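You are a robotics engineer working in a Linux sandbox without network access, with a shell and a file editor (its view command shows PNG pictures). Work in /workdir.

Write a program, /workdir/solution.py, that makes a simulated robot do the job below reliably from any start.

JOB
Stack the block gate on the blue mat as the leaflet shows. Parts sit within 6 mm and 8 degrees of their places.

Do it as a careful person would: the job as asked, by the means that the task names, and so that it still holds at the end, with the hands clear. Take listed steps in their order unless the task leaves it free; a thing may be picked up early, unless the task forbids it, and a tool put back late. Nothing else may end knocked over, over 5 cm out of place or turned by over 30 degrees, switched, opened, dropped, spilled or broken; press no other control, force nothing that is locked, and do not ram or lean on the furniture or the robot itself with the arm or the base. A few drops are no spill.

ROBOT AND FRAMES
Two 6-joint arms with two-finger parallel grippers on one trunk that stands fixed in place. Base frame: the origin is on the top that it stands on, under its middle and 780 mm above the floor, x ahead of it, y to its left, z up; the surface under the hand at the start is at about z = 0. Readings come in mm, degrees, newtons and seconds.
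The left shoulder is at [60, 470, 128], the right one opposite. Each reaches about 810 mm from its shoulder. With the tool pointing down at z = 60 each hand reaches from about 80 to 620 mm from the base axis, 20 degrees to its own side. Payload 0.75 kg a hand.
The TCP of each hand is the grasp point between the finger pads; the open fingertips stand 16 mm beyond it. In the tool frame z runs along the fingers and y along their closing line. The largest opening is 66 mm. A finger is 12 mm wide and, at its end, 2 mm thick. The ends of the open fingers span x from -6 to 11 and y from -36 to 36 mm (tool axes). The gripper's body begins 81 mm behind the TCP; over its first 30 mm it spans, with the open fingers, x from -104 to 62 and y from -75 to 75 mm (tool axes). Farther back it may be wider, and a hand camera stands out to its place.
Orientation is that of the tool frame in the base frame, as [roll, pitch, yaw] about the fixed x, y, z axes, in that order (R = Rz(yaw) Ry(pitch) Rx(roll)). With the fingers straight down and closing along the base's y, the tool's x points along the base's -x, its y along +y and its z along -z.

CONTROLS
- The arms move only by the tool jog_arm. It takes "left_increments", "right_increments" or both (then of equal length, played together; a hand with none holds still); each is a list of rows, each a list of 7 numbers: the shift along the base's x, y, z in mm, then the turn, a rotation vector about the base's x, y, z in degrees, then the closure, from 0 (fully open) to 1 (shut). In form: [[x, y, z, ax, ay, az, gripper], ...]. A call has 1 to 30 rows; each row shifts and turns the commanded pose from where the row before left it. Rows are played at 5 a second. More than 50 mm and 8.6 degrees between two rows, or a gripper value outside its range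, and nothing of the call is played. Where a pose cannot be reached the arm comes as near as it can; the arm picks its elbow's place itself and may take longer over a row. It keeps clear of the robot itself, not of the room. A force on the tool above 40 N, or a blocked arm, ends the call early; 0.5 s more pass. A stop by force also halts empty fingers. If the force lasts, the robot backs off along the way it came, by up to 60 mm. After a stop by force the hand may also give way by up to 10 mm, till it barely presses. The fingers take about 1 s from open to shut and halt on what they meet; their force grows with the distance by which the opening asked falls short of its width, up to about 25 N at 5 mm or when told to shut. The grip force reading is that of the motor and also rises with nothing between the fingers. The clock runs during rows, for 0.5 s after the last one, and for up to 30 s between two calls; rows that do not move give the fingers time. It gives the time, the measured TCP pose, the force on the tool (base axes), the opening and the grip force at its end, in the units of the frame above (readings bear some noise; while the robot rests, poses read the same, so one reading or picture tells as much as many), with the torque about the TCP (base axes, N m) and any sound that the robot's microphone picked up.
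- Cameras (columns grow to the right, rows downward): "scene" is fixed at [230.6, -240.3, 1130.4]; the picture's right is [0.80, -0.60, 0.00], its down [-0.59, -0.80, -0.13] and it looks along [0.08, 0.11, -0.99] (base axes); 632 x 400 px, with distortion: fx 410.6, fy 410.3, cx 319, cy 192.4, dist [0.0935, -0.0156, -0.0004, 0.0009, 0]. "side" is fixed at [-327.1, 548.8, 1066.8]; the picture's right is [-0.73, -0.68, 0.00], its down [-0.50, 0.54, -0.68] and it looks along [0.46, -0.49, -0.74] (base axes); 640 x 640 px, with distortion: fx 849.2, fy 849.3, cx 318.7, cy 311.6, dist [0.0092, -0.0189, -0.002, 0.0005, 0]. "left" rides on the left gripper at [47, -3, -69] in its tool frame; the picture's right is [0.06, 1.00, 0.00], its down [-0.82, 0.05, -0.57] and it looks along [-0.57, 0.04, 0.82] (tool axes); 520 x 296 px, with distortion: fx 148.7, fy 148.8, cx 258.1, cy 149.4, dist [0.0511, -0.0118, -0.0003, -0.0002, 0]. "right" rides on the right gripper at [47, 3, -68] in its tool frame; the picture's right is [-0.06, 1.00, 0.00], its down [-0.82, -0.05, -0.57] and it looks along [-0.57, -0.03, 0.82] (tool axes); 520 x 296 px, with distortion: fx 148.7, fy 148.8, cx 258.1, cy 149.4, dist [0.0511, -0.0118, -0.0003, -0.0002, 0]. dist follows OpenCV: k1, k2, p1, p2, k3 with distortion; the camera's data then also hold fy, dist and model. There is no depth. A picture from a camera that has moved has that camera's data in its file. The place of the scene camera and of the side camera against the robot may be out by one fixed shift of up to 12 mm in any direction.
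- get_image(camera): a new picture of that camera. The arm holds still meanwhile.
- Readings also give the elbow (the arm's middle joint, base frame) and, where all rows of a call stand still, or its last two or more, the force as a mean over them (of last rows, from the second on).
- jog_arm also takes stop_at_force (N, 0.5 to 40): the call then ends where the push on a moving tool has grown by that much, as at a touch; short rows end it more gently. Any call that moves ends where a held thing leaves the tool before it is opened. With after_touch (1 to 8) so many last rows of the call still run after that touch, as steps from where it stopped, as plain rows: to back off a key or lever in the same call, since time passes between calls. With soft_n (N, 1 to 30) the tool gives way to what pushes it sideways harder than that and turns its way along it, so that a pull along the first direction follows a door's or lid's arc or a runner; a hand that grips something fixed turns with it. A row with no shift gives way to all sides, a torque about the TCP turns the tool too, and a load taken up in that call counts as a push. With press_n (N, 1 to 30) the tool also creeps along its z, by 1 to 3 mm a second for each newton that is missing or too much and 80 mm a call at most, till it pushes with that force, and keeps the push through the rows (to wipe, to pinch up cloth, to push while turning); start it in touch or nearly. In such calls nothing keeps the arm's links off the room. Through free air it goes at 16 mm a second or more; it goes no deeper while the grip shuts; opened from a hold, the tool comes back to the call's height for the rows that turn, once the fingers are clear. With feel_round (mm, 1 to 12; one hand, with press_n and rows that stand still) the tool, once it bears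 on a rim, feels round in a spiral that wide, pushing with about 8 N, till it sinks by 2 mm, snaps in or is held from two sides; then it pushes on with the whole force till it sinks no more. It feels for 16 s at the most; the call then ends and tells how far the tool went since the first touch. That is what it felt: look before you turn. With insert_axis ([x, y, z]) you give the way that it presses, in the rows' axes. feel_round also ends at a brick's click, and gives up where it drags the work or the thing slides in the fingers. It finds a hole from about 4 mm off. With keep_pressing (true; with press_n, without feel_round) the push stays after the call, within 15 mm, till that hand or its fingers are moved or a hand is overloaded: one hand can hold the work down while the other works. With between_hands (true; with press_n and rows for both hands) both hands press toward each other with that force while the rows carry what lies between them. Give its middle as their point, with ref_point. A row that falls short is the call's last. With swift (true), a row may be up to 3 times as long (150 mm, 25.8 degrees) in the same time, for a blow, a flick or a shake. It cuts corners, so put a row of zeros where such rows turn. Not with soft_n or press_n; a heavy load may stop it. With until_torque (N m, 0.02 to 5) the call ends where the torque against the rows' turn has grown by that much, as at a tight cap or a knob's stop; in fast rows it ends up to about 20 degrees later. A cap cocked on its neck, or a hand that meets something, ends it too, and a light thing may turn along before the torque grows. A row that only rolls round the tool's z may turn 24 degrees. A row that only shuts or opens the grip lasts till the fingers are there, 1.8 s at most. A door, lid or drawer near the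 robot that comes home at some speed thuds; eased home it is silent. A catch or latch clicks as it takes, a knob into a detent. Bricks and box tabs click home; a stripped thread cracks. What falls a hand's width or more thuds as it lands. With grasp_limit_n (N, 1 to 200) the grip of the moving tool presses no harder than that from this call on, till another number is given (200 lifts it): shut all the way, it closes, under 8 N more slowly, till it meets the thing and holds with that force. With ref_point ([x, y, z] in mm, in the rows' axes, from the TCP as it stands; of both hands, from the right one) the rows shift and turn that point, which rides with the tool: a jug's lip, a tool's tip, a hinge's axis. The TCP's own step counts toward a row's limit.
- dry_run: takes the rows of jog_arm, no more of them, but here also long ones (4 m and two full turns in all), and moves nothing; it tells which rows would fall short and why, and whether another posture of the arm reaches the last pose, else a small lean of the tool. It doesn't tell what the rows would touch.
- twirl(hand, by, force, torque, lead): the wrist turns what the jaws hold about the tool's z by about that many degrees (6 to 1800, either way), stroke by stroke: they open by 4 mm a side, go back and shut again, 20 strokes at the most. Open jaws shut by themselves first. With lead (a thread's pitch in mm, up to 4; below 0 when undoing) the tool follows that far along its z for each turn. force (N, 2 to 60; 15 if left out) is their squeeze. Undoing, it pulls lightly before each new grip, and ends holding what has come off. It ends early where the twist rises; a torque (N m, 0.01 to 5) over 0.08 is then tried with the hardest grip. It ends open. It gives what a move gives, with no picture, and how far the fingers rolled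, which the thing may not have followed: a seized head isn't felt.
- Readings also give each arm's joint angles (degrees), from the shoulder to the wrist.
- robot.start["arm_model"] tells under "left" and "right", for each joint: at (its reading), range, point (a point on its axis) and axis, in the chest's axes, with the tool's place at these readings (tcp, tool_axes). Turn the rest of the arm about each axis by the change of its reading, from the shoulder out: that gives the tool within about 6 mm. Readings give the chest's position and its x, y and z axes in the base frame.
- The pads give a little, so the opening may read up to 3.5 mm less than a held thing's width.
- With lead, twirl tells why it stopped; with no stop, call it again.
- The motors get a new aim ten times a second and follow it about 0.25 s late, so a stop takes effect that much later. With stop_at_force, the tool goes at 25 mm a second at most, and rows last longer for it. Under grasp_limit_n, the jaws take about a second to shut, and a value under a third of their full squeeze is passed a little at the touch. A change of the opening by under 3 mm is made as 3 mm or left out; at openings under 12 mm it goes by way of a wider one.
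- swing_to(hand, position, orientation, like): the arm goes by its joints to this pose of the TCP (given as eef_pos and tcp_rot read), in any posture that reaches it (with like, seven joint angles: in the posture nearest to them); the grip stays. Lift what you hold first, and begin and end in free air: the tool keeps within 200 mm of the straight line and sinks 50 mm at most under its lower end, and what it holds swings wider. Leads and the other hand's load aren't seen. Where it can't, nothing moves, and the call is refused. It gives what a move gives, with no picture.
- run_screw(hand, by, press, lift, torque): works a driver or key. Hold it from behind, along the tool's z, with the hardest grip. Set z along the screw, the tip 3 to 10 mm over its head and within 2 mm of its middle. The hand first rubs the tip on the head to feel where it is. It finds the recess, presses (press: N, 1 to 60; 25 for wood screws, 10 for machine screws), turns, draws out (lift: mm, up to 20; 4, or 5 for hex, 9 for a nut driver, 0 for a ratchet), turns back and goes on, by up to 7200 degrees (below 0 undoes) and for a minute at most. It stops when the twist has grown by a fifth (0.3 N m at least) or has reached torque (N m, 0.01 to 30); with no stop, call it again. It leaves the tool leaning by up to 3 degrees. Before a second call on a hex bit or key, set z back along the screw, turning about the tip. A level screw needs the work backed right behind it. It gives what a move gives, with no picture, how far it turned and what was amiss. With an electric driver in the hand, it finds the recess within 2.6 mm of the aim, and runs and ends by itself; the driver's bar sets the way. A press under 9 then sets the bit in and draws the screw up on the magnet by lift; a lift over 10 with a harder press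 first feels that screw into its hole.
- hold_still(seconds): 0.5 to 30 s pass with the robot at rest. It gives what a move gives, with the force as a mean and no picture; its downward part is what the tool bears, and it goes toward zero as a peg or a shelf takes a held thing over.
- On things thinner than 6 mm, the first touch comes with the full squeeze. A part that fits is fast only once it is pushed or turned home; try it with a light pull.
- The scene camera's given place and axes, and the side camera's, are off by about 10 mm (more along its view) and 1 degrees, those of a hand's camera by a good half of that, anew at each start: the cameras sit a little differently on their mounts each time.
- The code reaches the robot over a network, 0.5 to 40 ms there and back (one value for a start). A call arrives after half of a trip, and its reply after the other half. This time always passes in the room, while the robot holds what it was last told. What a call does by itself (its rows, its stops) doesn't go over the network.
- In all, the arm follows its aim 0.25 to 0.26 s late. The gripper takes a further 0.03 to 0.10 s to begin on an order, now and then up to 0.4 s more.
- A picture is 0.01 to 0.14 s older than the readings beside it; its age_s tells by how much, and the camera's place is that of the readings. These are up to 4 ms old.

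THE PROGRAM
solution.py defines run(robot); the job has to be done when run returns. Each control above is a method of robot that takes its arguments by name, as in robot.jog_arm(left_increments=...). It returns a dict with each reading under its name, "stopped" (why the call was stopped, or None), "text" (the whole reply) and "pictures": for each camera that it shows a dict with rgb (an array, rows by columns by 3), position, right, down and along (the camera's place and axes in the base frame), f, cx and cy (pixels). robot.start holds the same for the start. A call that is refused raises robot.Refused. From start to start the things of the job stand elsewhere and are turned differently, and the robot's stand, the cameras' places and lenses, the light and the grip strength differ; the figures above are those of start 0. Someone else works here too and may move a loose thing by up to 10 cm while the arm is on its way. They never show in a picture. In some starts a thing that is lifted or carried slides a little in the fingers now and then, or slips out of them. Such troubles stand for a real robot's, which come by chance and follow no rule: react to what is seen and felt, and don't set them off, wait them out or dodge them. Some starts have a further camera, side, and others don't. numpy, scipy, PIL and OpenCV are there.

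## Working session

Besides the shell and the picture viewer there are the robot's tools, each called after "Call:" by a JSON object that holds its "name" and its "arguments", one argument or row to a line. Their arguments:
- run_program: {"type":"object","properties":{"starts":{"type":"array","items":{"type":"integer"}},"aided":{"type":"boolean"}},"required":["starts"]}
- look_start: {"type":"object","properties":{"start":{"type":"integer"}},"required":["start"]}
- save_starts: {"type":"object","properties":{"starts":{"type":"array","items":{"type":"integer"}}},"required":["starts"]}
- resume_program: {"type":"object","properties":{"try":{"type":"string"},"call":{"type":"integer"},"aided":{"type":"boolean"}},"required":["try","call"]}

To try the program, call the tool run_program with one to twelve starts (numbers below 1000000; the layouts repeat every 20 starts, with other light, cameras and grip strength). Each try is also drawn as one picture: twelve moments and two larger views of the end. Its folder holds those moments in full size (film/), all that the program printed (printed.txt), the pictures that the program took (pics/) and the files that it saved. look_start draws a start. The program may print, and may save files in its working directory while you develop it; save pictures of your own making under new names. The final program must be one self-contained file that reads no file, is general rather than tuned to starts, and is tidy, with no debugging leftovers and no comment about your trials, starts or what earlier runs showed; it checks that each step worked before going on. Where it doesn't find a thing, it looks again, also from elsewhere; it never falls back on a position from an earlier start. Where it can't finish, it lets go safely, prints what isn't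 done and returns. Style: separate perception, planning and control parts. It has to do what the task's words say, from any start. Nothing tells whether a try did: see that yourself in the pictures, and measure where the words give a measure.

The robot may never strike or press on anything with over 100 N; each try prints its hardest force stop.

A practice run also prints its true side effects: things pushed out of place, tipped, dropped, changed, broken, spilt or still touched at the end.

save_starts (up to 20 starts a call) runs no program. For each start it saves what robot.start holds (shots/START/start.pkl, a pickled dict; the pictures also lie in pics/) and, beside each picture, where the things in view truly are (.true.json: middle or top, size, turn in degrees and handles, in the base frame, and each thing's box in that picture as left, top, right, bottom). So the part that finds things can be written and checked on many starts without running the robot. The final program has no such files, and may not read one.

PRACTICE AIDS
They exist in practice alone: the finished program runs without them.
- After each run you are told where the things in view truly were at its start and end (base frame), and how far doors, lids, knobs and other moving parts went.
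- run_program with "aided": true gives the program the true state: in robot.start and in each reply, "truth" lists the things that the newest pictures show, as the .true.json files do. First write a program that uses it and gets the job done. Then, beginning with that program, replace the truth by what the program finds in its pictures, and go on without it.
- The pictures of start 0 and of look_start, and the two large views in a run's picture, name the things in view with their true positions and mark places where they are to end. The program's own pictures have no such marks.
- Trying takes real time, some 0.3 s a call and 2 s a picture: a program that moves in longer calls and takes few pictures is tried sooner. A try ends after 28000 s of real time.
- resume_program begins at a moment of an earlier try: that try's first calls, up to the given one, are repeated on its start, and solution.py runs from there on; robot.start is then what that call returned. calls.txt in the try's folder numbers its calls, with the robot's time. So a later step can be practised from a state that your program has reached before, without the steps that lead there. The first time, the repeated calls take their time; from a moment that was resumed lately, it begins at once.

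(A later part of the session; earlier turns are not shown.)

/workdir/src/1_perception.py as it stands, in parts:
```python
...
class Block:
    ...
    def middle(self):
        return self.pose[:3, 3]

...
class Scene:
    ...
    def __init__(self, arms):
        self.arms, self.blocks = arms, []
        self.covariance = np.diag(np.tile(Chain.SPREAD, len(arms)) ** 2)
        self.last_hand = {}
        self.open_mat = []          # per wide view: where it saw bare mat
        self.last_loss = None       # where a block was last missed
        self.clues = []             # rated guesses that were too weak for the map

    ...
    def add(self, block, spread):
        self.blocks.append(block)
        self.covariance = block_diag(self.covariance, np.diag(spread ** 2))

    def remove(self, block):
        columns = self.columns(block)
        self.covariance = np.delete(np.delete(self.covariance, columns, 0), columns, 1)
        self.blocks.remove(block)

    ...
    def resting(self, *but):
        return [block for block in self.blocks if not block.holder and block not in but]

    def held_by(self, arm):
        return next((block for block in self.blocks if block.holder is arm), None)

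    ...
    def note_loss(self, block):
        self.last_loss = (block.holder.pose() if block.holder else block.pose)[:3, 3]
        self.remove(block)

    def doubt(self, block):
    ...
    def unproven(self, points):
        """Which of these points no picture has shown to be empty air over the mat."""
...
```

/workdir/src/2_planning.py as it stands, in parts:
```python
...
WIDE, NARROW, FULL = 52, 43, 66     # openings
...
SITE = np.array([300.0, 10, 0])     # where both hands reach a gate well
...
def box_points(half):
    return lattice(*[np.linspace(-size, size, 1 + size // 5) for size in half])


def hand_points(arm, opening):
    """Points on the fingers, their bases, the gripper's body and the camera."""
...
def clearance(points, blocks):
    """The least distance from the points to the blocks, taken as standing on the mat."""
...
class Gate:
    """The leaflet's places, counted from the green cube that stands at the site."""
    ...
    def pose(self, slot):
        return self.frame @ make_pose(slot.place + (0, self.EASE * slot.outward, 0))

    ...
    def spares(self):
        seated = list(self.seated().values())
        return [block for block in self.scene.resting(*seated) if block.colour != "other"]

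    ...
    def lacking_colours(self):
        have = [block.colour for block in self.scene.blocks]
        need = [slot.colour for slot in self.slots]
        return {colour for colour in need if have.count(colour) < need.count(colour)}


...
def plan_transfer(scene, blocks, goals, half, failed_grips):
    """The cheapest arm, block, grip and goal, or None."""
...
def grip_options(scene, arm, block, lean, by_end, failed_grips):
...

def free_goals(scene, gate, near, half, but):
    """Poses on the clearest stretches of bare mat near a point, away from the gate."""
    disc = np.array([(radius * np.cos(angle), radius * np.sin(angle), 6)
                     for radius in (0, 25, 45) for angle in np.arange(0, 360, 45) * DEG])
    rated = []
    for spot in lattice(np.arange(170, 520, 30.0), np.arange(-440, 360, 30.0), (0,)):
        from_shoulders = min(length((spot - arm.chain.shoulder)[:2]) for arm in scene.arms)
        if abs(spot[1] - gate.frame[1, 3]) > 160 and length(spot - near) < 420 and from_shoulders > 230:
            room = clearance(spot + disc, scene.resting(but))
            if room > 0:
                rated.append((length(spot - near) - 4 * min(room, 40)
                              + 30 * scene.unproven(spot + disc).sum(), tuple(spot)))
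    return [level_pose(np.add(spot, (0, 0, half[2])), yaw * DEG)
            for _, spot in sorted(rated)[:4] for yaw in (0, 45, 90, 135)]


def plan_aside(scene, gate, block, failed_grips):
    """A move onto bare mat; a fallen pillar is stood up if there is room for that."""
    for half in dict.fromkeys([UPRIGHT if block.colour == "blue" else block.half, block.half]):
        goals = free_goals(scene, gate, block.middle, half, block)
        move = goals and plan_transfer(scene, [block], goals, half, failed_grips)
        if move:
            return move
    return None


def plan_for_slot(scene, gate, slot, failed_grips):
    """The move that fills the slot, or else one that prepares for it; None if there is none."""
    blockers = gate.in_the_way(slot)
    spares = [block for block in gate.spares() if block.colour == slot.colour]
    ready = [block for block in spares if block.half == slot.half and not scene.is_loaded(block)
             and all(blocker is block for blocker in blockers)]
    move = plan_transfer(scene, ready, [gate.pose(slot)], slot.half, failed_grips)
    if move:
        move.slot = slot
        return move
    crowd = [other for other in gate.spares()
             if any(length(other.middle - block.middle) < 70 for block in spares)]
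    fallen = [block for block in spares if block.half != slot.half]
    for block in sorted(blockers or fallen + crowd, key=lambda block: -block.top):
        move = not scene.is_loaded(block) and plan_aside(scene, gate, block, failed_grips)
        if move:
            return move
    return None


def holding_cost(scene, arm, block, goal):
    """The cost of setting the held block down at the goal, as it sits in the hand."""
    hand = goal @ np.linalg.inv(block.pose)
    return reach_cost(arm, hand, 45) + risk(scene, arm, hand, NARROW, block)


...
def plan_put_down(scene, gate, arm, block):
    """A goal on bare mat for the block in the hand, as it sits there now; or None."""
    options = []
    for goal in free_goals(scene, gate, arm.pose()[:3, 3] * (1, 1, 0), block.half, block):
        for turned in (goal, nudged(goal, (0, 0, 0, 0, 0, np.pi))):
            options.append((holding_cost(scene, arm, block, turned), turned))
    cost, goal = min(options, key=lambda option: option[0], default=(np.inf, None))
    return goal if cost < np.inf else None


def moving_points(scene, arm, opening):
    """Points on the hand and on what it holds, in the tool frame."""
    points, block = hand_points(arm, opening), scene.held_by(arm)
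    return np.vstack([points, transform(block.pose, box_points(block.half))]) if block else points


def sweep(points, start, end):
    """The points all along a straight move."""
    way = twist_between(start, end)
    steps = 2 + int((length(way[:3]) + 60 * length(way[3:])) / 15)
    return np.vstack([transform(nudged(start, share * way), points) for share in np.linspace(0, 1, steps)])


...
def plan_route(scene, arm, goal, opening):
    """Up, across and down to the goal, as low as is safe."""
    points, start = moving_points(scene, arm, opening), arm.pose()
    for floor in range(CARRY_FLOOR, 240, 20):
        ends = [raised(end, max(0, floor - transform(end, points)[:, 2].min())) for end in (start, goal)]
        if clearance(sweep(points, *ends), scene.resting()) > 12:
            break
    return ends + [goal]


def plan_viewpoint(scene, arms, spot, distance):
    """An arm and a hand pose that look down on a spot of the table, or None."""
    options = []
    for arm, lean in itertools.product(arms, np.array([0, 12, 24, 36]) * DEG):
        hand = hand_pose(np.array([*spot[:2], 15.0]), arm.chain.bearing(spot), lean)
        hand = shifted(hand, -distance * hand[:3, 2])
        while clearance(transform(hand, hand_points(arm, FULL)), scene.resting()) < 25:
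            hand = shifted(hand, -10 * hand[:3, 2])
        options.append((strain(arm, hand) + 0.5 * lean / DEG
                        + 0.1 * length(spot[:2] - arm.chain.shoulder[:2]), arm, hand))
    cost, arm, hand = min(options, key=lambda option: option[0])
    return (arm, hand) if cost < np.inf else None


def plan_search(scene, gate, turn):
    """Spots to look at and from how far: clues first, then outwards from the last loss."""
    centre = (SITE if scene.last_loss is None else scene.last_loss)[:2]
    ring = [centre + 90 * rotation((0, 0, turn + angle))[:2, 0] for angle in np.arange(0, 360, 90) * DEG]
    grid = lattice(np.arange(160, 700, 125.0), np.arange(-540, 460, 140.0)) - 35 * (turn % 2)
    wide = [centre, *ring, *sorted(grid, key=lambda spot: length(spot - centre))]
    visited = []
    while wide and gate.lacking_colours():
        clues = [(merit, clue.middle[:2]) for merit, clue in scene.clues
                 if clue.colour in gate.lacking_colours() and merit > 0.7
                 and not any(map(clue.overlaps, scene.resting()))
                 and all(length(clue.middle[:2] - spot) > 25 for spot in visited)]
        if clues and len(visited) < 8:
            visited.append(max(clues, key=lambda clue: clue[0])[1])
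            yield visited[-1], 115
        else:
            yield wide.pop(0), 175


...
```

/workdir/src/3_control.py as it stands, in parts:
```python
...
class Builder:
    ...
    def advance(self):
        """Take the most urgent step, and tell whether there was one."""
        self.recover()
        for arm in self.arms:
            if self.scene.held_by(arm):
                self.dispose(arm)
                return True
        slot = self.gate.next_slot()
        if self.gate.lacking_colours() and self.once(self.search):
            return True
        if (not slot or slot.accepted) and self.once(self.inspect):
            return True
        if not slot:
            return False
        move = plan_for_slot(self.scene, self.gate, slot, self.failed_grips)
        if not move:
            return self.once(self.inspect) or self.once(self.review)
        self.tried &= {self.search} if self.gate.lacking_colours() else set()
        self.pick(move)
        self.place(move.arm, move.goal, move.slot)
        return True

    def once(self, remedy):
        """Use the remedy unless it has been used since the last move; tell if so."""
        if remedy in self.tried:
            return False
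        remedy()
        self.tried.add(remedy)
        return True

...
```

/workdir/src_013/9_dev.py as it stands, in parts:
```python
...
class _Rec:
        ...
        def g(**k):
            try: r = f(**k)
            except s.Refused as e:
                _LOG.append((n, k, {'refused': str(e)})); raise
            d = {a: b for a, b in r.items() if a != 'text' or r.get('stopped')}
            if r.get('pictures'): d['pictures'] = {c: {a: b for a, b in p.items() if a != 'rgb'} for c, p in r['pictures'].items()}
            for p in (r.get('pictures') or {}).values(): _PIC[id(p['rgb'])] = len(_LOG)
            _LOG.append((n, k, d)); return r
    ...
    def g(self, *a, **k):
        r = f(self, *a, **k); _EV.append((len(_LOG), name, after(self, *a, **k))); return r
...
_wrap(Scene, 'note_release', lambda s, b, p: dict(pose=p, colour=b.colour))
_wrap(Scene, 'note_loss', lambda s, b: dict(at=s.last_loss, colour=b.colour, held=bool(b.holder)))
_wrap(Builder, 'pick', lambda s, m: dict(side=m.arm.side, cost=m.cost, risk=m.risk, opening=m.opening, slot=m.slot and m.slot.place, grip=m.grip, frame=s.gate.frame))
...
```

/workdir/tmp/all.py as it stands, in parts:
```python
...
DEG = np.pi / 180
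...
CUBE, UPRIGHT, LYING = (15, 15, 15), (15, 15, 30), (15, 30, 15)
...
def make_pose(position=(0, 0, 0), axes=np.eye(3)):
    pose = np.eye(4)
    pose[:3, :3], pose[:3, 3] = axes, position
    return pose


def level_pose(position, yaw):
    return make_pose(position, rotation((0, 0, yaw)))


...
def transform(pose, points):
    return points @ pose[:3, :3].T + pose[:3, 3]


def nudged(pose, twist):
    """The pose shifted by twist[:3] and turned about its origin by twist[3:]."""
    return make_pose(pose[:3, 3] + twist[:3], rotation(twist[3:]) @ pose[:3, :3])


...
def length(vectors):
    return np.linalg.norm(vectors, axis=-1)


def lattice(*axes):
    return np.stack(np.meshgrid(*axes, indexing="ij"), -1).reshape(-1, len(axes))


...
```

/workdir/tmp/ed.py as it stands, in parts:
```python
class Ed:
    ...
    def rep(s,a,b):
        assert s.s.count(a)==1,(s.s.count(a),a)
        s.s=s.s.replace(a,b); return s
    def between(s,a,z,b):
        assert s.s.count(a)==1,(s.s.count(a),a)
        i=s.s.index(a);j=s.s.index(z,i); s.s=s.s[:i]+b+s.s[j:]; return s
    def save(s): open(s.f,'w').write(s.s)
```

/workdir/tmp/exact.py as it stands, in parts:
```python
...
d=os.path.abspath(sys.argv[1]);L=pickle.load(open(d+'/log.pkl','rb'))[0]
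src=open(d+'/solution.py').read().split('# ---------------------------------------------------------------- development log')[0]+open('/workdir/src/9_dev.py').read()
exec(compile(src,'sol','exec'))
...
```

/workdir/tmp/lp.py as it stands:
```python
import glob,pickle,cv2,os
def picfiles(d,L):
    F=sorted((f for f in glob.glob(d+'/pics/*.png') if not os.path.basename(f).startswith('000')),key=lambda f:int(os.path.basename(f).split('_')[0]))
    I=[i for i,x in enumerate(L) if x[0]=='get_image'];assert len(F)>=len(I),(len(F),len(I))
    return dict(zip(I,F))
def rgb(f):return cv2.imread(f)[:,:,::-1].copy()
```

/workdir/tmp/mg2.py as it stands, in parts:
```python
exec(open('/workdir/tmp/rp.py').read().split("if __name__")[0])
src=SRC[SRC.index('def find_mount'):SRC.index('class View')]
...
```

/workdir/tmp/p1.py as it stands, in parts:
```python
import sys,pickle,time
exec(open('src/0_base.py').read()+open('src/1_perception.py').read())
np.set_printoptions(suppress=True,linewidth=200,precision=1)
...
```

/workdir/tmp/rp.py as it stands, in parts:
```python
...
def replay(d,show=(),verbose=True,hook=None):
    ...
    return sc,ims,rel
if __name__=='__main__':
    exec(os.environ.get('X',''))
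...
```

```bash
cd /workdir; export OMP_NUM_THREADS=1 OPENBLAS_NUM_THREADS=1; cat > tmp/pk.py <<'E'
import pickle,sys,numpy as np
L,E,T=pickle.load(open(sys.argv[1]+'/log.pkl','rb'));a=int(sys.argv[2]);b=int(sys.argv[3]) if len(sys.argv)>3 else 9999
f=lambda p:'(%d,%d,%d)%d°'%(*p[:3,3].round(),np.degrees(np.arctan2(p[1,0],p[0,0])))
prev=None;last=None
for n,name,e in E:
    if name=='take_in':
        cur=[(c,h,p) for c,h,p,held,*_ in e['blocks'] if not held]
        if prev is not None and a<=n<=b:
            near=lambda x,S:any(x[0]==y[0] and np.linalg.norm(x[2][:3,3]-y[2][:3,3])<7 for y in S)
            ch=['-'+x[0][0]+f(x[2]) for x in prev if not near(x,cur)]+['+'+x[0][0]+f(x[2]) for x in cur if not near(x,prev)]
            if ch:print(' ',n,e['side'][0],*ch)
        prev=cur
    elif a<=n<=b and name=='pick':print(n,'PICK',e['side'][0],'cost %.0f'%e['cost'],e['slot'])
E
python3 tmp/pk.py runs/015_start4012 160 | head -50; echo; python3 tmp/pk.py runs/015_start4003 320 | head -120
```

```text
  167 r -b(465,-151,30)42°
167 PICK r cost 16 [ 0.  0. 60.]
  177 r +b(234,-121,15)146°
  186 r -b(560,-130,30)17°
186 PICK r cost 34 [ 0.  0. 60.]
  198 r +b(294,-2,60)-5°
  207 r -b(234,-122,15)146°
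207 PICK r cost -30 None
  217 r +b(200,-199,15)134°
  226 r -b(200,-199,15)134°
226 PICK r cost 173 None
  233 r +b(198,-292,15)145°
  242 r -b(197,-291,15)145°
242 PICK r cost -52 None
  252 r +b(230,-290,15)134°
  261 r -b(230,-290,15)134°
261 PICK r cost -46 None
  271 r +b(231,-260,15)135°
  280 r -b(231,-260,15)135°
280 PICK r cost -51 None
  290 r +b(229,-260,15)135°
  299 r -b(229,-260,15)135°
299 PICK r cost -51 None
  309 r +b(230,-261,15)134°
  318 r -b(230,-261,15)135°
318 PICK r cost -51 None
  328 r +b(229,-260,15)134°
  337 r -b(230,-260,15)134°
337 PICK r cost -51 None
  347 r +b(230,-260,15)134°
  356 r -b(230,-260,15)135°
356 PICK r cost -51 None
  368 r +b(230,-260,15)134°
  377 r -b(230,-260,15)134°
377 PICK r cost -51 None
  387 r +b(230,-260,15)135°
  396 r -b(230,-260,15)135°
396 PICK r cost -56 None
  406 r +b(230,-290,15)134°
  415 r -b(230,-290,15)134°
415 PICK r cost -48 None
  425 r +b(229,-260,15)135°
  434 r -b(230,-260,15)135°
434 PICK r cost -51 None
  444 r +b(230,-260,15)134°
  453 r -b(230,-260,15)134°
453 PICK r cost -56 None
  463 r +b(230,-290,15)135°
  472 r -b(230,-290,15)135°
472 PICK r cost -48 None

  324 l -g(275,307,15)1°
324 PICK l cost 34 [  0.   0. 165.]
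  333 l -p(282,59,135)-10°
  349 l +p(282,60,135)77°
  352 r -p(282,60,135)77°
  355 l +p(283,61,135)77°
  450 r -p(283,61,135)77°
  486 r -g(272,12,135)-3°
486 PICK r cost 19 [  0.   0. 135.]
  518 l -r(280,45,105)-10°
  521 r -b(283,58,60)-11°
  526 l -p(282,59,15)-10°
  532 l -p(266,-32,135)-10° +g(225,-5,15)48° +b(296,69,60)73°
  534 l -g(259,-65,15)-11° +g(257,-77,15)-4° +b(208,63,15)105° +b(180,-43,15)28° +r(172,29,15)33°
  536 l -r(268,-18,105)-10°
  538 l -b(274,13,60)-10° -b(266,-31,60)-9°
  540 l -p(265,-32,15)-10° +p(285,-27,15)-29°
  556 l +p(127,153,15)19°
  558 l +r(171,222,15)49°
  565 r +p(0,-136,15)-1°
  583 r +g(268,-346,15)32°
  641 l -b(298,69,60)73° +p(282,60,15)80°
641 PICK l cost -27 None
  653 l +b(350,190,30)45°
  667 r -p(285,-27,15)-28°
667 PICK r cost 10 None
  677 r +p(200,-170,15)0°
  693 l -g(226,-4,15)48°
693 PICK l cost 19 None
  703 l +g(261,189,15)45°
  718 r -p(201,-170,15)0°
718 PICK r cost 5 [  0. -46.  15.]
  730 r +p(269,-31,15)-10°
  739 r -g(257,-77,15)-3°
739 PICK r cost -8 [  0. -78.  15.]
  751 r +g(264,-64,15)-10°
  761 l -b(350,190,30)45°
761 PICK l cost -0 [ 0. 46. 60.]
  773 l +b(285,58,60)-10°
  782 l -b(208,63,15)105°
782 PICK l cost -29 None
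  792 l +b(350,250,15)44°
  802 r -b(180,-43,15)28°
802 PICK r cost 20 None
  805 r -p(0,-136,15)-1°
  812 r +b(200,-200,30)89°
  818 r +p(0,-136,15)-2°
  827 r -b(201,-200,30)89°
827 PICK r cost 22 [ 0.  0. 60.]
  840 r +b(276,14,60)-10°
  850 l -b(350,250,15)44°
850 PICK l cost -48 None
  860 l +b(350,250,15)44°
  869 l -b(350,251,15)44°
869 PICK l cost -48 None
  879 l +b(350,250,15)45°
  888 l -b(350,250,15)45°
888 PICK l cost -48 None
  898 l +b(350,250,15)44°
  907 l -b(350,250,15)45°
907 PICK l cost -48 None
  917 l +b(350,250,15)45°
  926 l -b(350,250,15)45°
926 PICK l cost -48 None
  938 l +b(350,251,15)45°
  947 l -b(350,251,15)45°
947 PICK l cost -46 None
  957 l +b(350,250,15)44°
  966 l -b(350,250,15)44°
966 PICK l cost -48 None
  976 l +b(351,251,15)45°
  985 l -b(351,251,15)45°
985 PICK l cost -46 None
  995 l +b(350,251,15)44°
  1004 l -b(350,251,15)45°
1004 PICK l cost -46 None
  1015 l +b(350,250,15)44°
  1024 l -b(350,250,15)44°
1024 PICK l cost -48 None
  1034 l +b(350,250,15)44°
  1043 l -b(350,250,15)45°
1043 PICK l cost -48 None
  1053 l +b(351,250,15)44°
  1062 l -b(351,250,15)45°
1062 PICK l cost -46 None
  1072 l +b(350,250,15)45°
  1081 l -b(350,250,15)45°
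1081 PICK l cost -48 None
  1091 l +b(351,250,15)45°
  1100 l -b(351,250,15)45°
1100 PICK l cost -46 None
  1110 l +b(350,250,15)45°
  1119 l -b(350,250,15)45°
1119 PICK l cost -48 None
  1129 l +b(350,250,15)45°
  1138 l -b(350,250,15)45°
1138 PICK l cost -48 None
  1148 l +b(351,250,15)44°
  1157 l -b(351,250,15)45°
1157 PICK l cost -46 None
  1167 l +b(350,250,15)45°
```

View /workdir/runs/015_start4003/film.png

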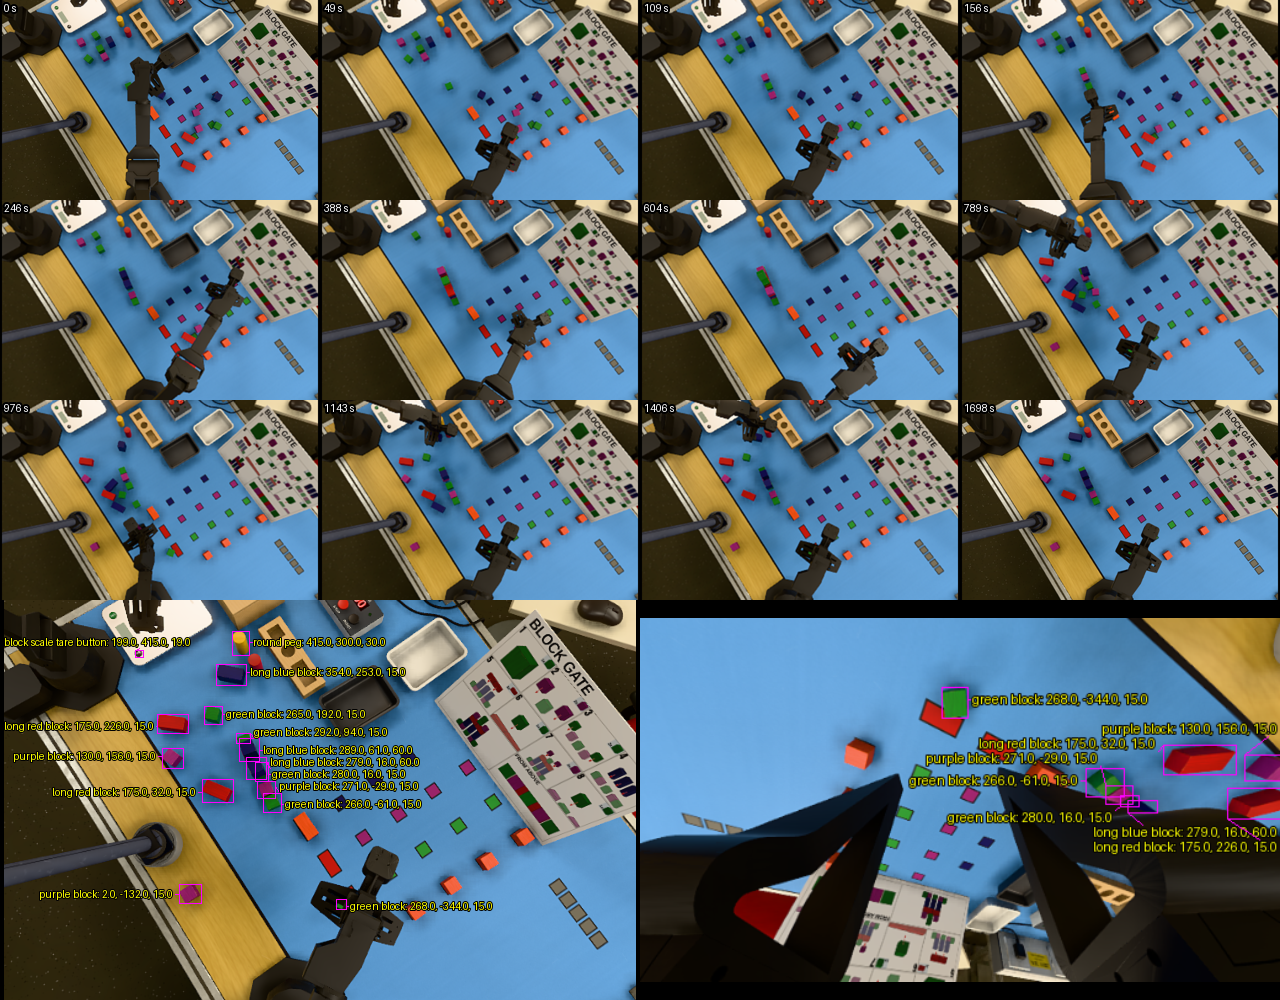

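```bash
cd /workdir; export OMP_NUM_THREADS=1 OPENBLAS_NUM_THREADS=1; python3 - <<'E'
import pickle,numpy as np
L,E,T=pickle.load(open('runs/015_start4003/log.pkl','rb'));last=None
for i in range(324,535):
    r=L[i][2];tt=[(t['name'][:-6][-6:],np.array(t['centre']).astype(int).tolist(),int(t['yaw']),t.get('tilt')) for t in r.get('truth',[]) if 'block' in t['name'] and 'size' in t and t['centre'][2]>100]
    if tt and tt!=last and (L[i][0]=='get_image' or i>475):print(i,L[i][0],str(tt).replace(', ',',').replace("'",''));last=tt
print([(i,L[i][1]['camera'][0]) for i in range(326,490) if L[i][0]=='get_image'])
E
S='(333,335,349,355)' python3 tmp/rp.py runs/015_start4003 >/dev/null
```

```text
325 get_image [(purple,[268,-30,135],-101,0),(green,[294,103,186],169,1),(ng red,[283,47,105],169,0),(ng red,[271,-15,105],169,0),(green,[277,16,135],169,0),(purple,[286,61,135],79,0)]
332 get_image [(purple,[268,-30,135],-101,0),(green,[285,38,163],168,43),(ng red,[283,47,105],169,0),(ng red,[271,-16,105],169,0),(green,[277,16,135],169,0),(purple,[286,62,135],78,0)]
348 get_image [(purple,[268,-30,135],-101,0),(green,[276,39,161],173,51),(ng red,[283,47,105],169,0),(ng red,[271,-16,105],169,0),(green,[275,14,135],176,0),(purple,[285,63,135],77,0)]
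483 jog_arm [(purple,[268,-30,135],-101,0),(green,[276,40,161],172,51),(ng red,[283,47,105],169,0),(ng red,[271,-15,105],169,0),(green,[275,14,135],176,0),(purple,[286,63,135],77,0)]
484 jog_arm [(purple,[268,-30,135],-101,0),(green,[278,47,165],176,82),(ng red,[283,47,105],169,0),(ng red,[271,-15,105],169,0),(green,[276,15,175],176,0),(purple,[286,63,135],77,0)]
486 jog_arm [(purple,[268,-30,135],-101,0),(green,[276,26,135],173,0),(ng red,[283,47,105],169,0),(ng red,[271,-15,105],169,0),(green,[260,-72,182],168,0),(purple,[286,63,135],77,0)]
488 jog_arm [(purple,[268,-30,135],-101,0),(green,[276,26,135],173,0),(ng red,[283,47,105],169,0),(ng red,[271,-15,105],169,0),(green,[277,17,180],169,1),(purple,[286,63,135],77,0)]
490 jog_arm [(purple,[269,-27,136],-101,2),(green,[278,28,134],173,0),(ng red,[284,48,105],169,0),(ng red,[272,-14,105],169,2),(green,[278,20,164],168,0),(purple,[286,64,135],77,0)]
491 jog_arm [(purple,[269,-29,135],-101,0),(green,[277,25,135],172,0),(ng red,[284,48,105],169,0),(ng red,[271,-15,105],169,0),(green,[278,16,184],168,3),(purple,[286,63,135],77,0)]
494 jog_arm [(purple,[269,-29,135],-101,0),(green,[277,25,135],172,0),(ng red,[284,48,105],169,0),(ng red,[271,-15,105],169,0),(green,[262,-73,187],168,1),(purple,[286,63,135],77,0)]
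496 jog_arm [(purple,[269,-29,135],-101,0),(green,[277,25,135],172,0),(ng red,[284,48,105],169,0),(ng red,[271,-15,105],169,0),(green,[280,15,181],169,1),(purple,[286,63,135],77,0)]
499 jog_arm [(purple,[270,-25,137],-101,4),(green,[278,29,134],172,1),(ng red,[284,50,105],169,0),(ng red,[272,-12,107],169,4),(green,[281,20,164],168,1),(purple,[286,65,135],77,0)]
500 jog_arm [(purple,[269,-28,135],-101,0),(green,[275,25,135],172,0),(ng red,[284,49,105],169,0),(ng red,[272,-14,105],169,0),(green,[278,15,182],168,3),(purple,[286,64,135],77,0)]
501 swing_to [(purple,[269,-28,135],-101,0),(green,[275,25,135],172,0),(ng red,[284,49,105],169,0),(ng red,[272,-14,105],169,0),(green,[278,15,182],168,4),(purple,[286,64,135],77,0)]
503 jog_arm [(purple,[269,-28,135],-101,0),(green,[275,25,135],172,0),(ng red,[284,49,105],169,0),(ng red,[272,-14,105],169,0),(green,[262,-74,189],168,1),(purple,[286,64,135],77,0)]
505 jog_arm [(purple,[269,-28,135],-101,0),(green,[275,25,135],172,0),(ng red,[284,49,105],169,0),(ng red,[272,-14,105],169,0),(green,[277,16,181],168,1),(purple,[286,64,135],77,0)]
510 jog_arm [(purple,[269,-28,135],-101,0),(green,[275,25,135],172,0),(ng red,[284,49,105],169,0),(ng red,[272,-14,105],169,0),(green,[282,-337,219],119,29),(purple,[286,64,135],77,0)]
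511 jog_arm [(purple,[269,-28,135],-101,0),(green,[275,25,135],172,0),(ng red,[284,49,105],169,0),(ng red,[272,-14,105],169,0),(purple,[286,64,135],77,0)]
522 jog_arm [(purple,[269,-28,135],-101,0),(green,[277,16,135],172,0),(ng red,[284,48,105],169,0),(ng red,[272,-14,105],169,0),(purple,[286,64,135],77,0)]
524 jog_arm [(green,[243,6,129],171,27),(ng red,[258,47,114],169,27),(ng red,[241,-29,104],161,49)]
[(332, 'l'), (334, 'l'), (336, 'l'), (338, 'l'), (340, 'l'), (343, 'r'), (346, 'l'), (348, 'l'), (351, 'r'), (354, 'l'), (357, 'r'), (360, 'l'), (363, 'r'), (366, 'l'), (369, 'r'), (372, 'l'), (374, 'l'), (377, 'r'), (379, 'r'), (382, 'l'), (385, 'r'), (388, 'l'), (391, 'r'), (394, 'l'), (396, 'l'), (399, 'r'), (401, 'r'), (404, 'l'), (407, 'r'), (409, 'r'), (412, 'l'), (415, 'r'), (418, 'l'), (421, 'r'), (424, 'l'), (427, 'r'), (429, 'r'), (431, 'r'), (433, 'r'), (435, 'r'), (437, 'r'), (439, 'r'), (441, 'r'), (443, 'r'), (446, 'l'), (449, 'r'), (453, 'l'), (455, 'l'), (458, 'r'), (462, 'l'), (464, 'l'), (467, 'r'), (471, 'l'), (473, 'l'), (476, 'r'), (479, 'r'), (481, 'r'), (485, 'r'), (487, 'r'), (489, 'r')]
```

```bash
cd /workdir; export OMP_NUM_THREADS=1 OPENBLAS_NUM_THREADS=1; python3 - <<'E'
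import sys;sys.path.insert(0,'tmp')
from ed import Ed
Ed('src/1_perception.py').rep('''        self.last_loss = None       # where a block was last missed
''','''        self.lost = []              # the space that each missing block may take up
''').rep('''        self.last_loss = (block.holder.pose() if block.holder else block.pose)[:3, 3]
        self.remove(block)
''','''        pose = block.holder.pose() @ block.pose if block.holder else block.pose
        self.lost.append(Block(block.tint, (40, 40, max(block.half)), make_pose(pose[:3, 3])))
        self.remove(block)
''').rep('''    def held_by(self, arm):''','''    def obstacles(self):
        return self.resting() + self.lost

    def held_by(self, arm):''').save()
Ed('src/2_planning.py').rep('''        if clearance(sweep(points, *ends), scene.resting()) > 12:''','''        if clearance(sweep(points, *ends), scene.obstacles()) > 12:'''
).rep('''        while clearance(transform(hand, hand_points(arm, FULL)), scene.resting()) < 25:''','''        while clearance(transform(hand, hand_points(arm, FULL)), scene.obstacles()) < 25:'''
).rep('''    centre = (SITE if scene.last_loss is None else scene.last_loss)[:2]
''','''    centre = (scene.lost[-1].middle if scene.lost else SITE)[:2]
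''').between('def free_goals(','def plan_for_slot','''def free_goals(scene, gate, near, half, but):
    """Batches of poses on bare mat away from the gate, the clearest and nearest first."""
    disc = np.array([(radius * np.cos(angle), radius * np.sin(angle), 6)
                     for radius in (0, 25, 45) for angle in np.arange(0, 360, 45) * DEG])
    rated = []
    for spot in lattice(np.arange(170, 520, 30.0), np.arange(-440, 360, 30.0), (0,)):
        from_shoulders = min(length((spot - arm.chain.shoulder)[:2]) for arm in scene.arms)
        if abs(spot[1] - gate.frame[1, 3]) > 160 and length(spot - near) < 420 and from_shoulders > 230:
            room = clearance(spot + disc, scene.resting(but))
            if room > 0:
                rated.append((length(spot - near) - 4 * min(room, 40)
                              + 30 * scene.unproven(spot + disc).sum(), tuple(spot)))
    spots = [np.add(spot, (0, 0, half[2])) for _, spot in sorted(rated)[:32]]
    for first in range(0, len(spots), 4):
        yield [level_pose(spot, yaw * DEG) for spot in spots[first:first + 4] for yaw in (0, 45, 90, 135)]


def is_easy_to_stand_up(scene, block):
    return any(cost < 60 for arm in scene.arms
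               for cost, *_ in grip_options(scene, arm, block, 46 * DEG, True, []))


def plan_aside(scene, gate, block, failed_grips):
    """A move onto bare mat; a fallen pillar is stood up, or else laid where that is easy."""
    fallen = (block.colour, block.half) == ("blue", LYING)
    for half in (UPRIGHT, LYING) if fallen else (block.half,):
        for goals in free_goals(scene, gate, block.middle, half, block):
            if fallen and half == LYING:
                goals = [goal for goal in goals if is_easy_to_stand_up(scene, replace(block, pose=goal))]
            move = goals and plan_transfer(scene, [block], goals, half, failed_grips)
            if move:
                return move
    return None


''').between('''    options = []
    for goal in free_goals''','def moving_points','''    for goals in free_goals(scene, gate, arm.pose()[:3, 3] * (1, 1, 0), block.half, block):
        goals += [nudged(goal, (0, 0, 0, 0, 0, np.pi)) for goal in goals]
        costs = [holding_cost(scene, arm, block, goal) for goal in goals]
        if min(costs) < np.inf:
            return goals[np.argmin(costs)]
    return None


''').save()
Ed('src/3_control.py').rep('''        if self.gate.lacking_colours() and self.once(self.search):
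            return True
''','''        if not self.gate.lacking_colours():
            self.scene.lost.clear()
        elif self.once(self.search):
            return True
''').save()
Ed('src/9_dev.py').rep('at=s.last_loss','at=s.lost[-1].middle').save()
E
cat > tmp/up.py <<'E'
# how a fallen pillar at random places would be stood up
exec(open('/workdir/tmp/rp.py').read().split("if __name__")[0])
class Done(Exception):pass
d,N=sys.argv[1],int(sys.argv[2]);S=[]
def hook(i,sc,v,L):
    if i>=N and not sc.held_by(v.arm):S.append(sc);raise Done
try:replay(d,(),False,hook)
except Done:pass
sc=S[0];g=Gate(sc);rng=np.random.default_rng(1);res=[]
b=next(b for b in g.spares() if b.colour=='blue');here=b.pose.copy()
for k in range(int(sys.argv[3])):
    b.half=LYING
    while k or sys.argv[-1]!='here':
        b.pose=level_pose((rng.uniform(180,520),rng.uniform(-380,300),15),rng.uniform(0,3.14))
        if clearance(transform(b.pose,box_points(LYING)),sc.resting(b))>2 and not(b.middle[0]>370 and b.middle[1]>-50):break
    p0=b.middle.copy();out='';t=time.time()
    for step in range(3):
        m=plan_aside(sc,g,b,[])
        if not m:out+='X';break
        out+='%s%s(%d,%d)c%d '%('U' if m.half==UPRIGHT else 'L',m.arm.side[0],*m.goal[:2,3],m.cost);b.pose=m.goal
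        if m.half==UPRIGHT:break
    print('(%d,%d)'%tuple(p0[:2]),out,'%.0fs'%(time.time()-t),end=' | ')
print()
E
python3 tmp/up.py runs/015_start4012 270 22 here > tmp/o1 2>&1 & python3 tmp/up.py runs/013_start2001 40 22 > tmp/o2 2>&1; wait; cat tmp/o1 tmp/o2
```

```text
(230,-260) Lr(200,-230)c-40 Ur(200,-200)c34  3s | (354,266) Ll(350,190)c-12 Ul(350,190)c-3  3s | (502,-167) Ur(440,-200)c-5  1s | (461,-101) Ur(440,-200)c-1  2s | (189,132) Ul(350,160)c323  2s | (292,156) Ul(350,190)c3  1s | (249,-201) Lr(200,-200)c-33 Ur(200,-200)c22  4s | (274,-270) Ur(200,-260)c26  1s | (193,-20) Ur(200,-200)c126  2s | (201,56) Ul(350,190)c19  2s | (381,-203) Ur(410,-200)c34  1s | (353,-32) Ul(350,160)c26  3s | (230,177) Ul(350,190)c20  2s | (447,-249) Ur(440,-200)c66  1s | (245,-324) Lr(200,-230)c-21 Ur(200,-200)c34  3s | (507,-277) Ur(500,-290)c-12  1s | (484,-92) Ur(440,-200)c10  2s | (188,77) Ul(350,190)c11  2s | (263,142) Ll(320,190)c-24 Ul(350,190)c22  4s | (462,-337) Lr(500,-260)c-26 Ur(500,-260)c-16  4s | (235,-124) Ur(200,-200)c15  2s | (415,-258) Ur(410,-200)c58  1s | 
(354,266) Ul(350,310)c33  1s | (461,-101) Lr(200,-170)c7 Ul(200,-140)c78  3s | (189,132) Ul(200,190)c120  1s | (292,156) Ul(410,190)c134  0s | (334,-288) X 2s | (249,-201) Lr(200,-170)c-25 Ul(200,-140)c78  2s | (275,-50) Ur(200,-140)c94  1s | (274,-270) Lr(200,-200)c0 Ul(200,-170)c95  2s | (193,-20) Ur(200,-140)c7  1s | (201,56) Ul(170,-140)c73  1s | (353,-32) Ul(170,-140)c91  1s | (447,-249) Lr(200,-200)c-17 Ul(200,-170)c95  2s | (245,-324) Lr(200,-200)c10 Ul(200,-170)c95  2s | (273,-375) Lr(200,-200)c-24 Ul(200,-170)c95  2s | (253,54) Ur(200,-140)c12  1s | (507,-277) Ur(500,-230)c141  0s | (484,-92) Lr(200,-170)c15 Ul(200,-140)c78  3s | (188,77) Ul(170,-140)c74  1s | (263,142) Ur(200,190)c235  1s | (235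,-124) Ur(200,-140)c34  1s | (415,-258) Lr(200,-200)c16 Ul(200,-170)c95  2s | (181,-201) Ur(170,-140)c234  0s | 
```

```bash
cd /workdir; ls; cat mk.sh; wc -l src/*; grep -n last_loss src/*; export OMP_NUM_THREADS=1 OPENBLAS_NUM_THREADS=1; cat tmp/fake.py | head -80
```

```text
__pycache__
mk.sh
pics
runs
shots
solution.py
src
src_009
src_013
start0
tmp
#!/bin/sh
cd /workdir
if [ "$1" = final ]; then cat src/[0-3]_*.py > solution.py; else cat src/[0-3]_*.py src/9_dev.py $1 > solution.py; fi
python3 -m py_compile solution.py && wc -l solution.py
  171 src/0_base.py
  713 src/1_perception.py
  393 src/2_planning.py
  472 src/3_control.py
   49 src/9_dev.py
 1798 total
import sys,pickle,time,os
sys.path.insert(0,'/workdir/tmp')
exec(compile(''.join(open('/workdir/src/'+f).read() for f in('0_base.py','1_perception.py','2_planning.py','3_control.py')),'/workdir/tmp/all.py','exec'))
open('/workdir/tmp/all.py','w').write(''.join(open('/workdir/src/'+f).read() for f in('0_base.py','1_perception.py','2_planning.py','3_control.py')))
from truth import truth
np.set_printoptions(suppress=True,linewidth=200,precision=1)
COL=dict(green=(20,130,30),purple=(150,30,105),blue=(16,16,75),red=(200,22,15),orange=(235,80,25),peg=(220,190,30))
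class B:pass
class Fake:
    class Refused(Exception):pass
    def __init__(s,seed,slip=0,move=0,slide=0):
        s.rng=np.random.default_rng(seed);st=pickle.load(open(f'/workdir/shots/{seed%20}/start.pkl','rb'));s.st=st;s.t=0;s.n=0;s.pics=0;s.slip=slip;s.mv=move;s.slide=slide;s.notes=[]
        s.b=[]
        for t in truth(seed%20):
            b=B();n=t['name']
            if not any(c in n for c in COL):continue
            b.colour=[c for c in COL if c in n][0];b.half=UPRIGHT if b.colour in('blue','peg') else LYING if 'long' in n else CUBE
            b.pose=level_pose(t['centre'],t['yaw']*DEG+(np.pi/2 if b.half==LYING else 0));b.by=None;s.b.append(b)
        s.anchor=min((b for b in s.b if b.colour=='green'),key=lambda b:abs(b.pose[1,3])).pose.copy()
        s.a={}
        for side in('left','right'):
            a=B();a.c=Chain(st,side);a.c.errors=s.rng.normal(size=24)*Chain.SPREAD*.6;a.c.errors[-6:]=0;a.q=np.array(st[side+'_joint angles'])[Chain.MOVING]*DEG;a.qc=a.q.copy();a.aim=a.c.nominal(a.q)[0];a.w=66.;a.g=0
            p=st['pictures'][side];a.p=p;a.m0=np.linalg.inv(a.aim)@make_pose(p['position'],nearest_rotation([p['right'],p['down'],p['along']]).T);a.m=nudged(a.m0,s.rng.normal(size=6)*[4,4,5,.006,.006,.006])
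            a.n=Chain(st,side);a.n.limits[0,2]=.1;a.k=s.rng.uniform(.8,1.2,6);s.a[side]=a
        s.start=dict(st,**s.reply())
    def reply(s,stopped=None):
        r=dict(stopped=stopped,t=s.t)
        for k,a in s.a.items():
            T=a.c.nominal(a.q)[0];r[k+'_eef_pos']=T[:3,3].round(1).tolist();r[k+'_tcp_rot']=Rotation.from_matrix(T[:3,:3]).as_euler('xyz',degrees=True).round(1).tolist()
            r[k+'_joint angles']=np.insert(a.q/DEG,2,0).round(1).tolist();r[k+'_grip_width']=a.w;r[k+'_contact_force']=[0,0,getattr(a,'fz',4)]
        return r
    def world(s,b):return b.by.c.actual(b.by.q)@b.pose if b.by else b.pose
    def rest(s,*but):return [Block('green',b.half,b.pose) for b in s.b if not b.by and b not in but]
    def step(s,a):
        a.qc=a.n.solve(a.aim,a.qc);lev=length(a.aim[:2,3]-a.c.shoulder[:2])
        lo=np.array([-.15,-(.9+.007*(lev-340)).clip(.4),-1,-.17,-.2,-.15])*a.k*DEG;hi=np.array([.15,-.2,-.15,.17,.2,.15])*a.k[::-1]*DEG
        qc=np.round(a.qc/(.088*DEG))*.088*DEG;a.q=np.clip(a.q,qc-hi,qc-lo)
    def drop(s,b,far):
        T=s.world(b);b.by=None
        for _ in range(99):
            h=LYING if b.colour=='blue' else b.half;p=T[:3,3]+s.rng.normal(size=3)*far;p[2]=h[2];far+=1
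            P=level_pose(p,s.rng.uniform(0,3.14))
            if clearance(transform(P,box_points(h)),s.rest(b))>1:break
        b.pose,b.half=P,h
    def dry_run(s,**k):return dict(text='every row is in reach')
    def jog_arm(s,stop_at_force=None,**k):
        s.n+=1;(key,rows),=k.items();a=s.a[key.split('_')[0]];assert 1<=len(rows)<=30;s.t+=.5
        for r in rows:
            assert all(type(x) in(int,float) for x in r),r
            r=np.array(r,float);assert length(r[:3])<=50 and length(r[3:6])<=8.6 and 0<=r[6]<=1,r
            a.aim=nudged(a.aim,np.r_[r[:3],r[3:6]*DEG]);s.step(a);s.t+=.2;H=a.c.actual(a.q);held=next((b for b in s.b if b.by is a),None)
            w=66*(1-r[6]);a.fz=4
            if held:
                T=s.world(held);low=transform(T,box_points(held.half))[:,2].min();gap=low-floor_under(T[:3,3],[x for x in s.rest(held) if x.top<low+9])
                if gap<0:
                    a.q=a.c.solve(raised(H,-gap),a.q);H=a.c.actual(a.q);a.fz=4-3*gap
                    if gap<-7:s.notes.append('pressed %.1f'%gap)
            if held and w>31:
                T=s.world(held);held.by=None;ax=np.abs(T[2,:3]).argmax();half=UPRIGHT if held.half[ax]==30 else LYING if 30 in held.half else CUBE
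                y=T[:3,np.argmax(held.half)] if half==LYING else T[:3,(ax+1)%3]
                fl=floor_under(T[:3,3],[x for x in s.rest(held) if x.top<T[2,3]]);gap=T[2,3]-half[2]-fl
                if abs(gap+1)>3 or abs(T[2,ax])<.995:s.notes.append('release gap %.1f tilt %.0f'%(gap,np.arccos(abs(T[2,ax]))/DEG))
                held.half=half;held.pose=level_pose((*T[:2,3],fl+half[2]),np.arctan2(y[1],y[0])-np.pi/2);held=None
            elif not held and w<30<a.w:
                for b in s.b:
                    L=np.linalg.inv(H)@b.pose
                    if not b.by and (np.abs((PINCH-L[:3,3])@L[:3,:3])<np.array(b.half)).all():
                        if abs(L[1,3])>3:s.notes.append('grip off %.1f'%L[1,3])
                        b.pose=squeezed(L);b.by=a;held=b;break
            a.w=29. if held else w
            if held and s.world(held)[2,3]>50:
                if s.rng.random()<s.slide:held.pose=shifted(held.pose,(s.rng.normal()*2,0,3));s.notes.append('slide')
                if s.rng.random()<s.slip:s.notes.append('slip '+held.colour);s.drop(held,20);a.w=0;return s.reply('the thing left the tool')
            o=B();o.mount=a.m;c=clearance(transform(H,hand_points(o,max(a.w,30))),[x for x in s.rest() if length(x.middle-H[:3,3])<200])
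            if c<-1.5:
                s.notes.append('%s %.1f at %s'%('touch' if stop_at_force else 'HAND HIT',c,H[:3,3]))
                if stop_at_force:a.aim=raised(a.aim,8);s.step(a);return s.reply('touch')
            if held:
                c=clearance(transform(s.world(held),box_points(held.half)),[x for x in s.rest() if length(x.middle-H[:3,3])<120])
                if c<-3:
```

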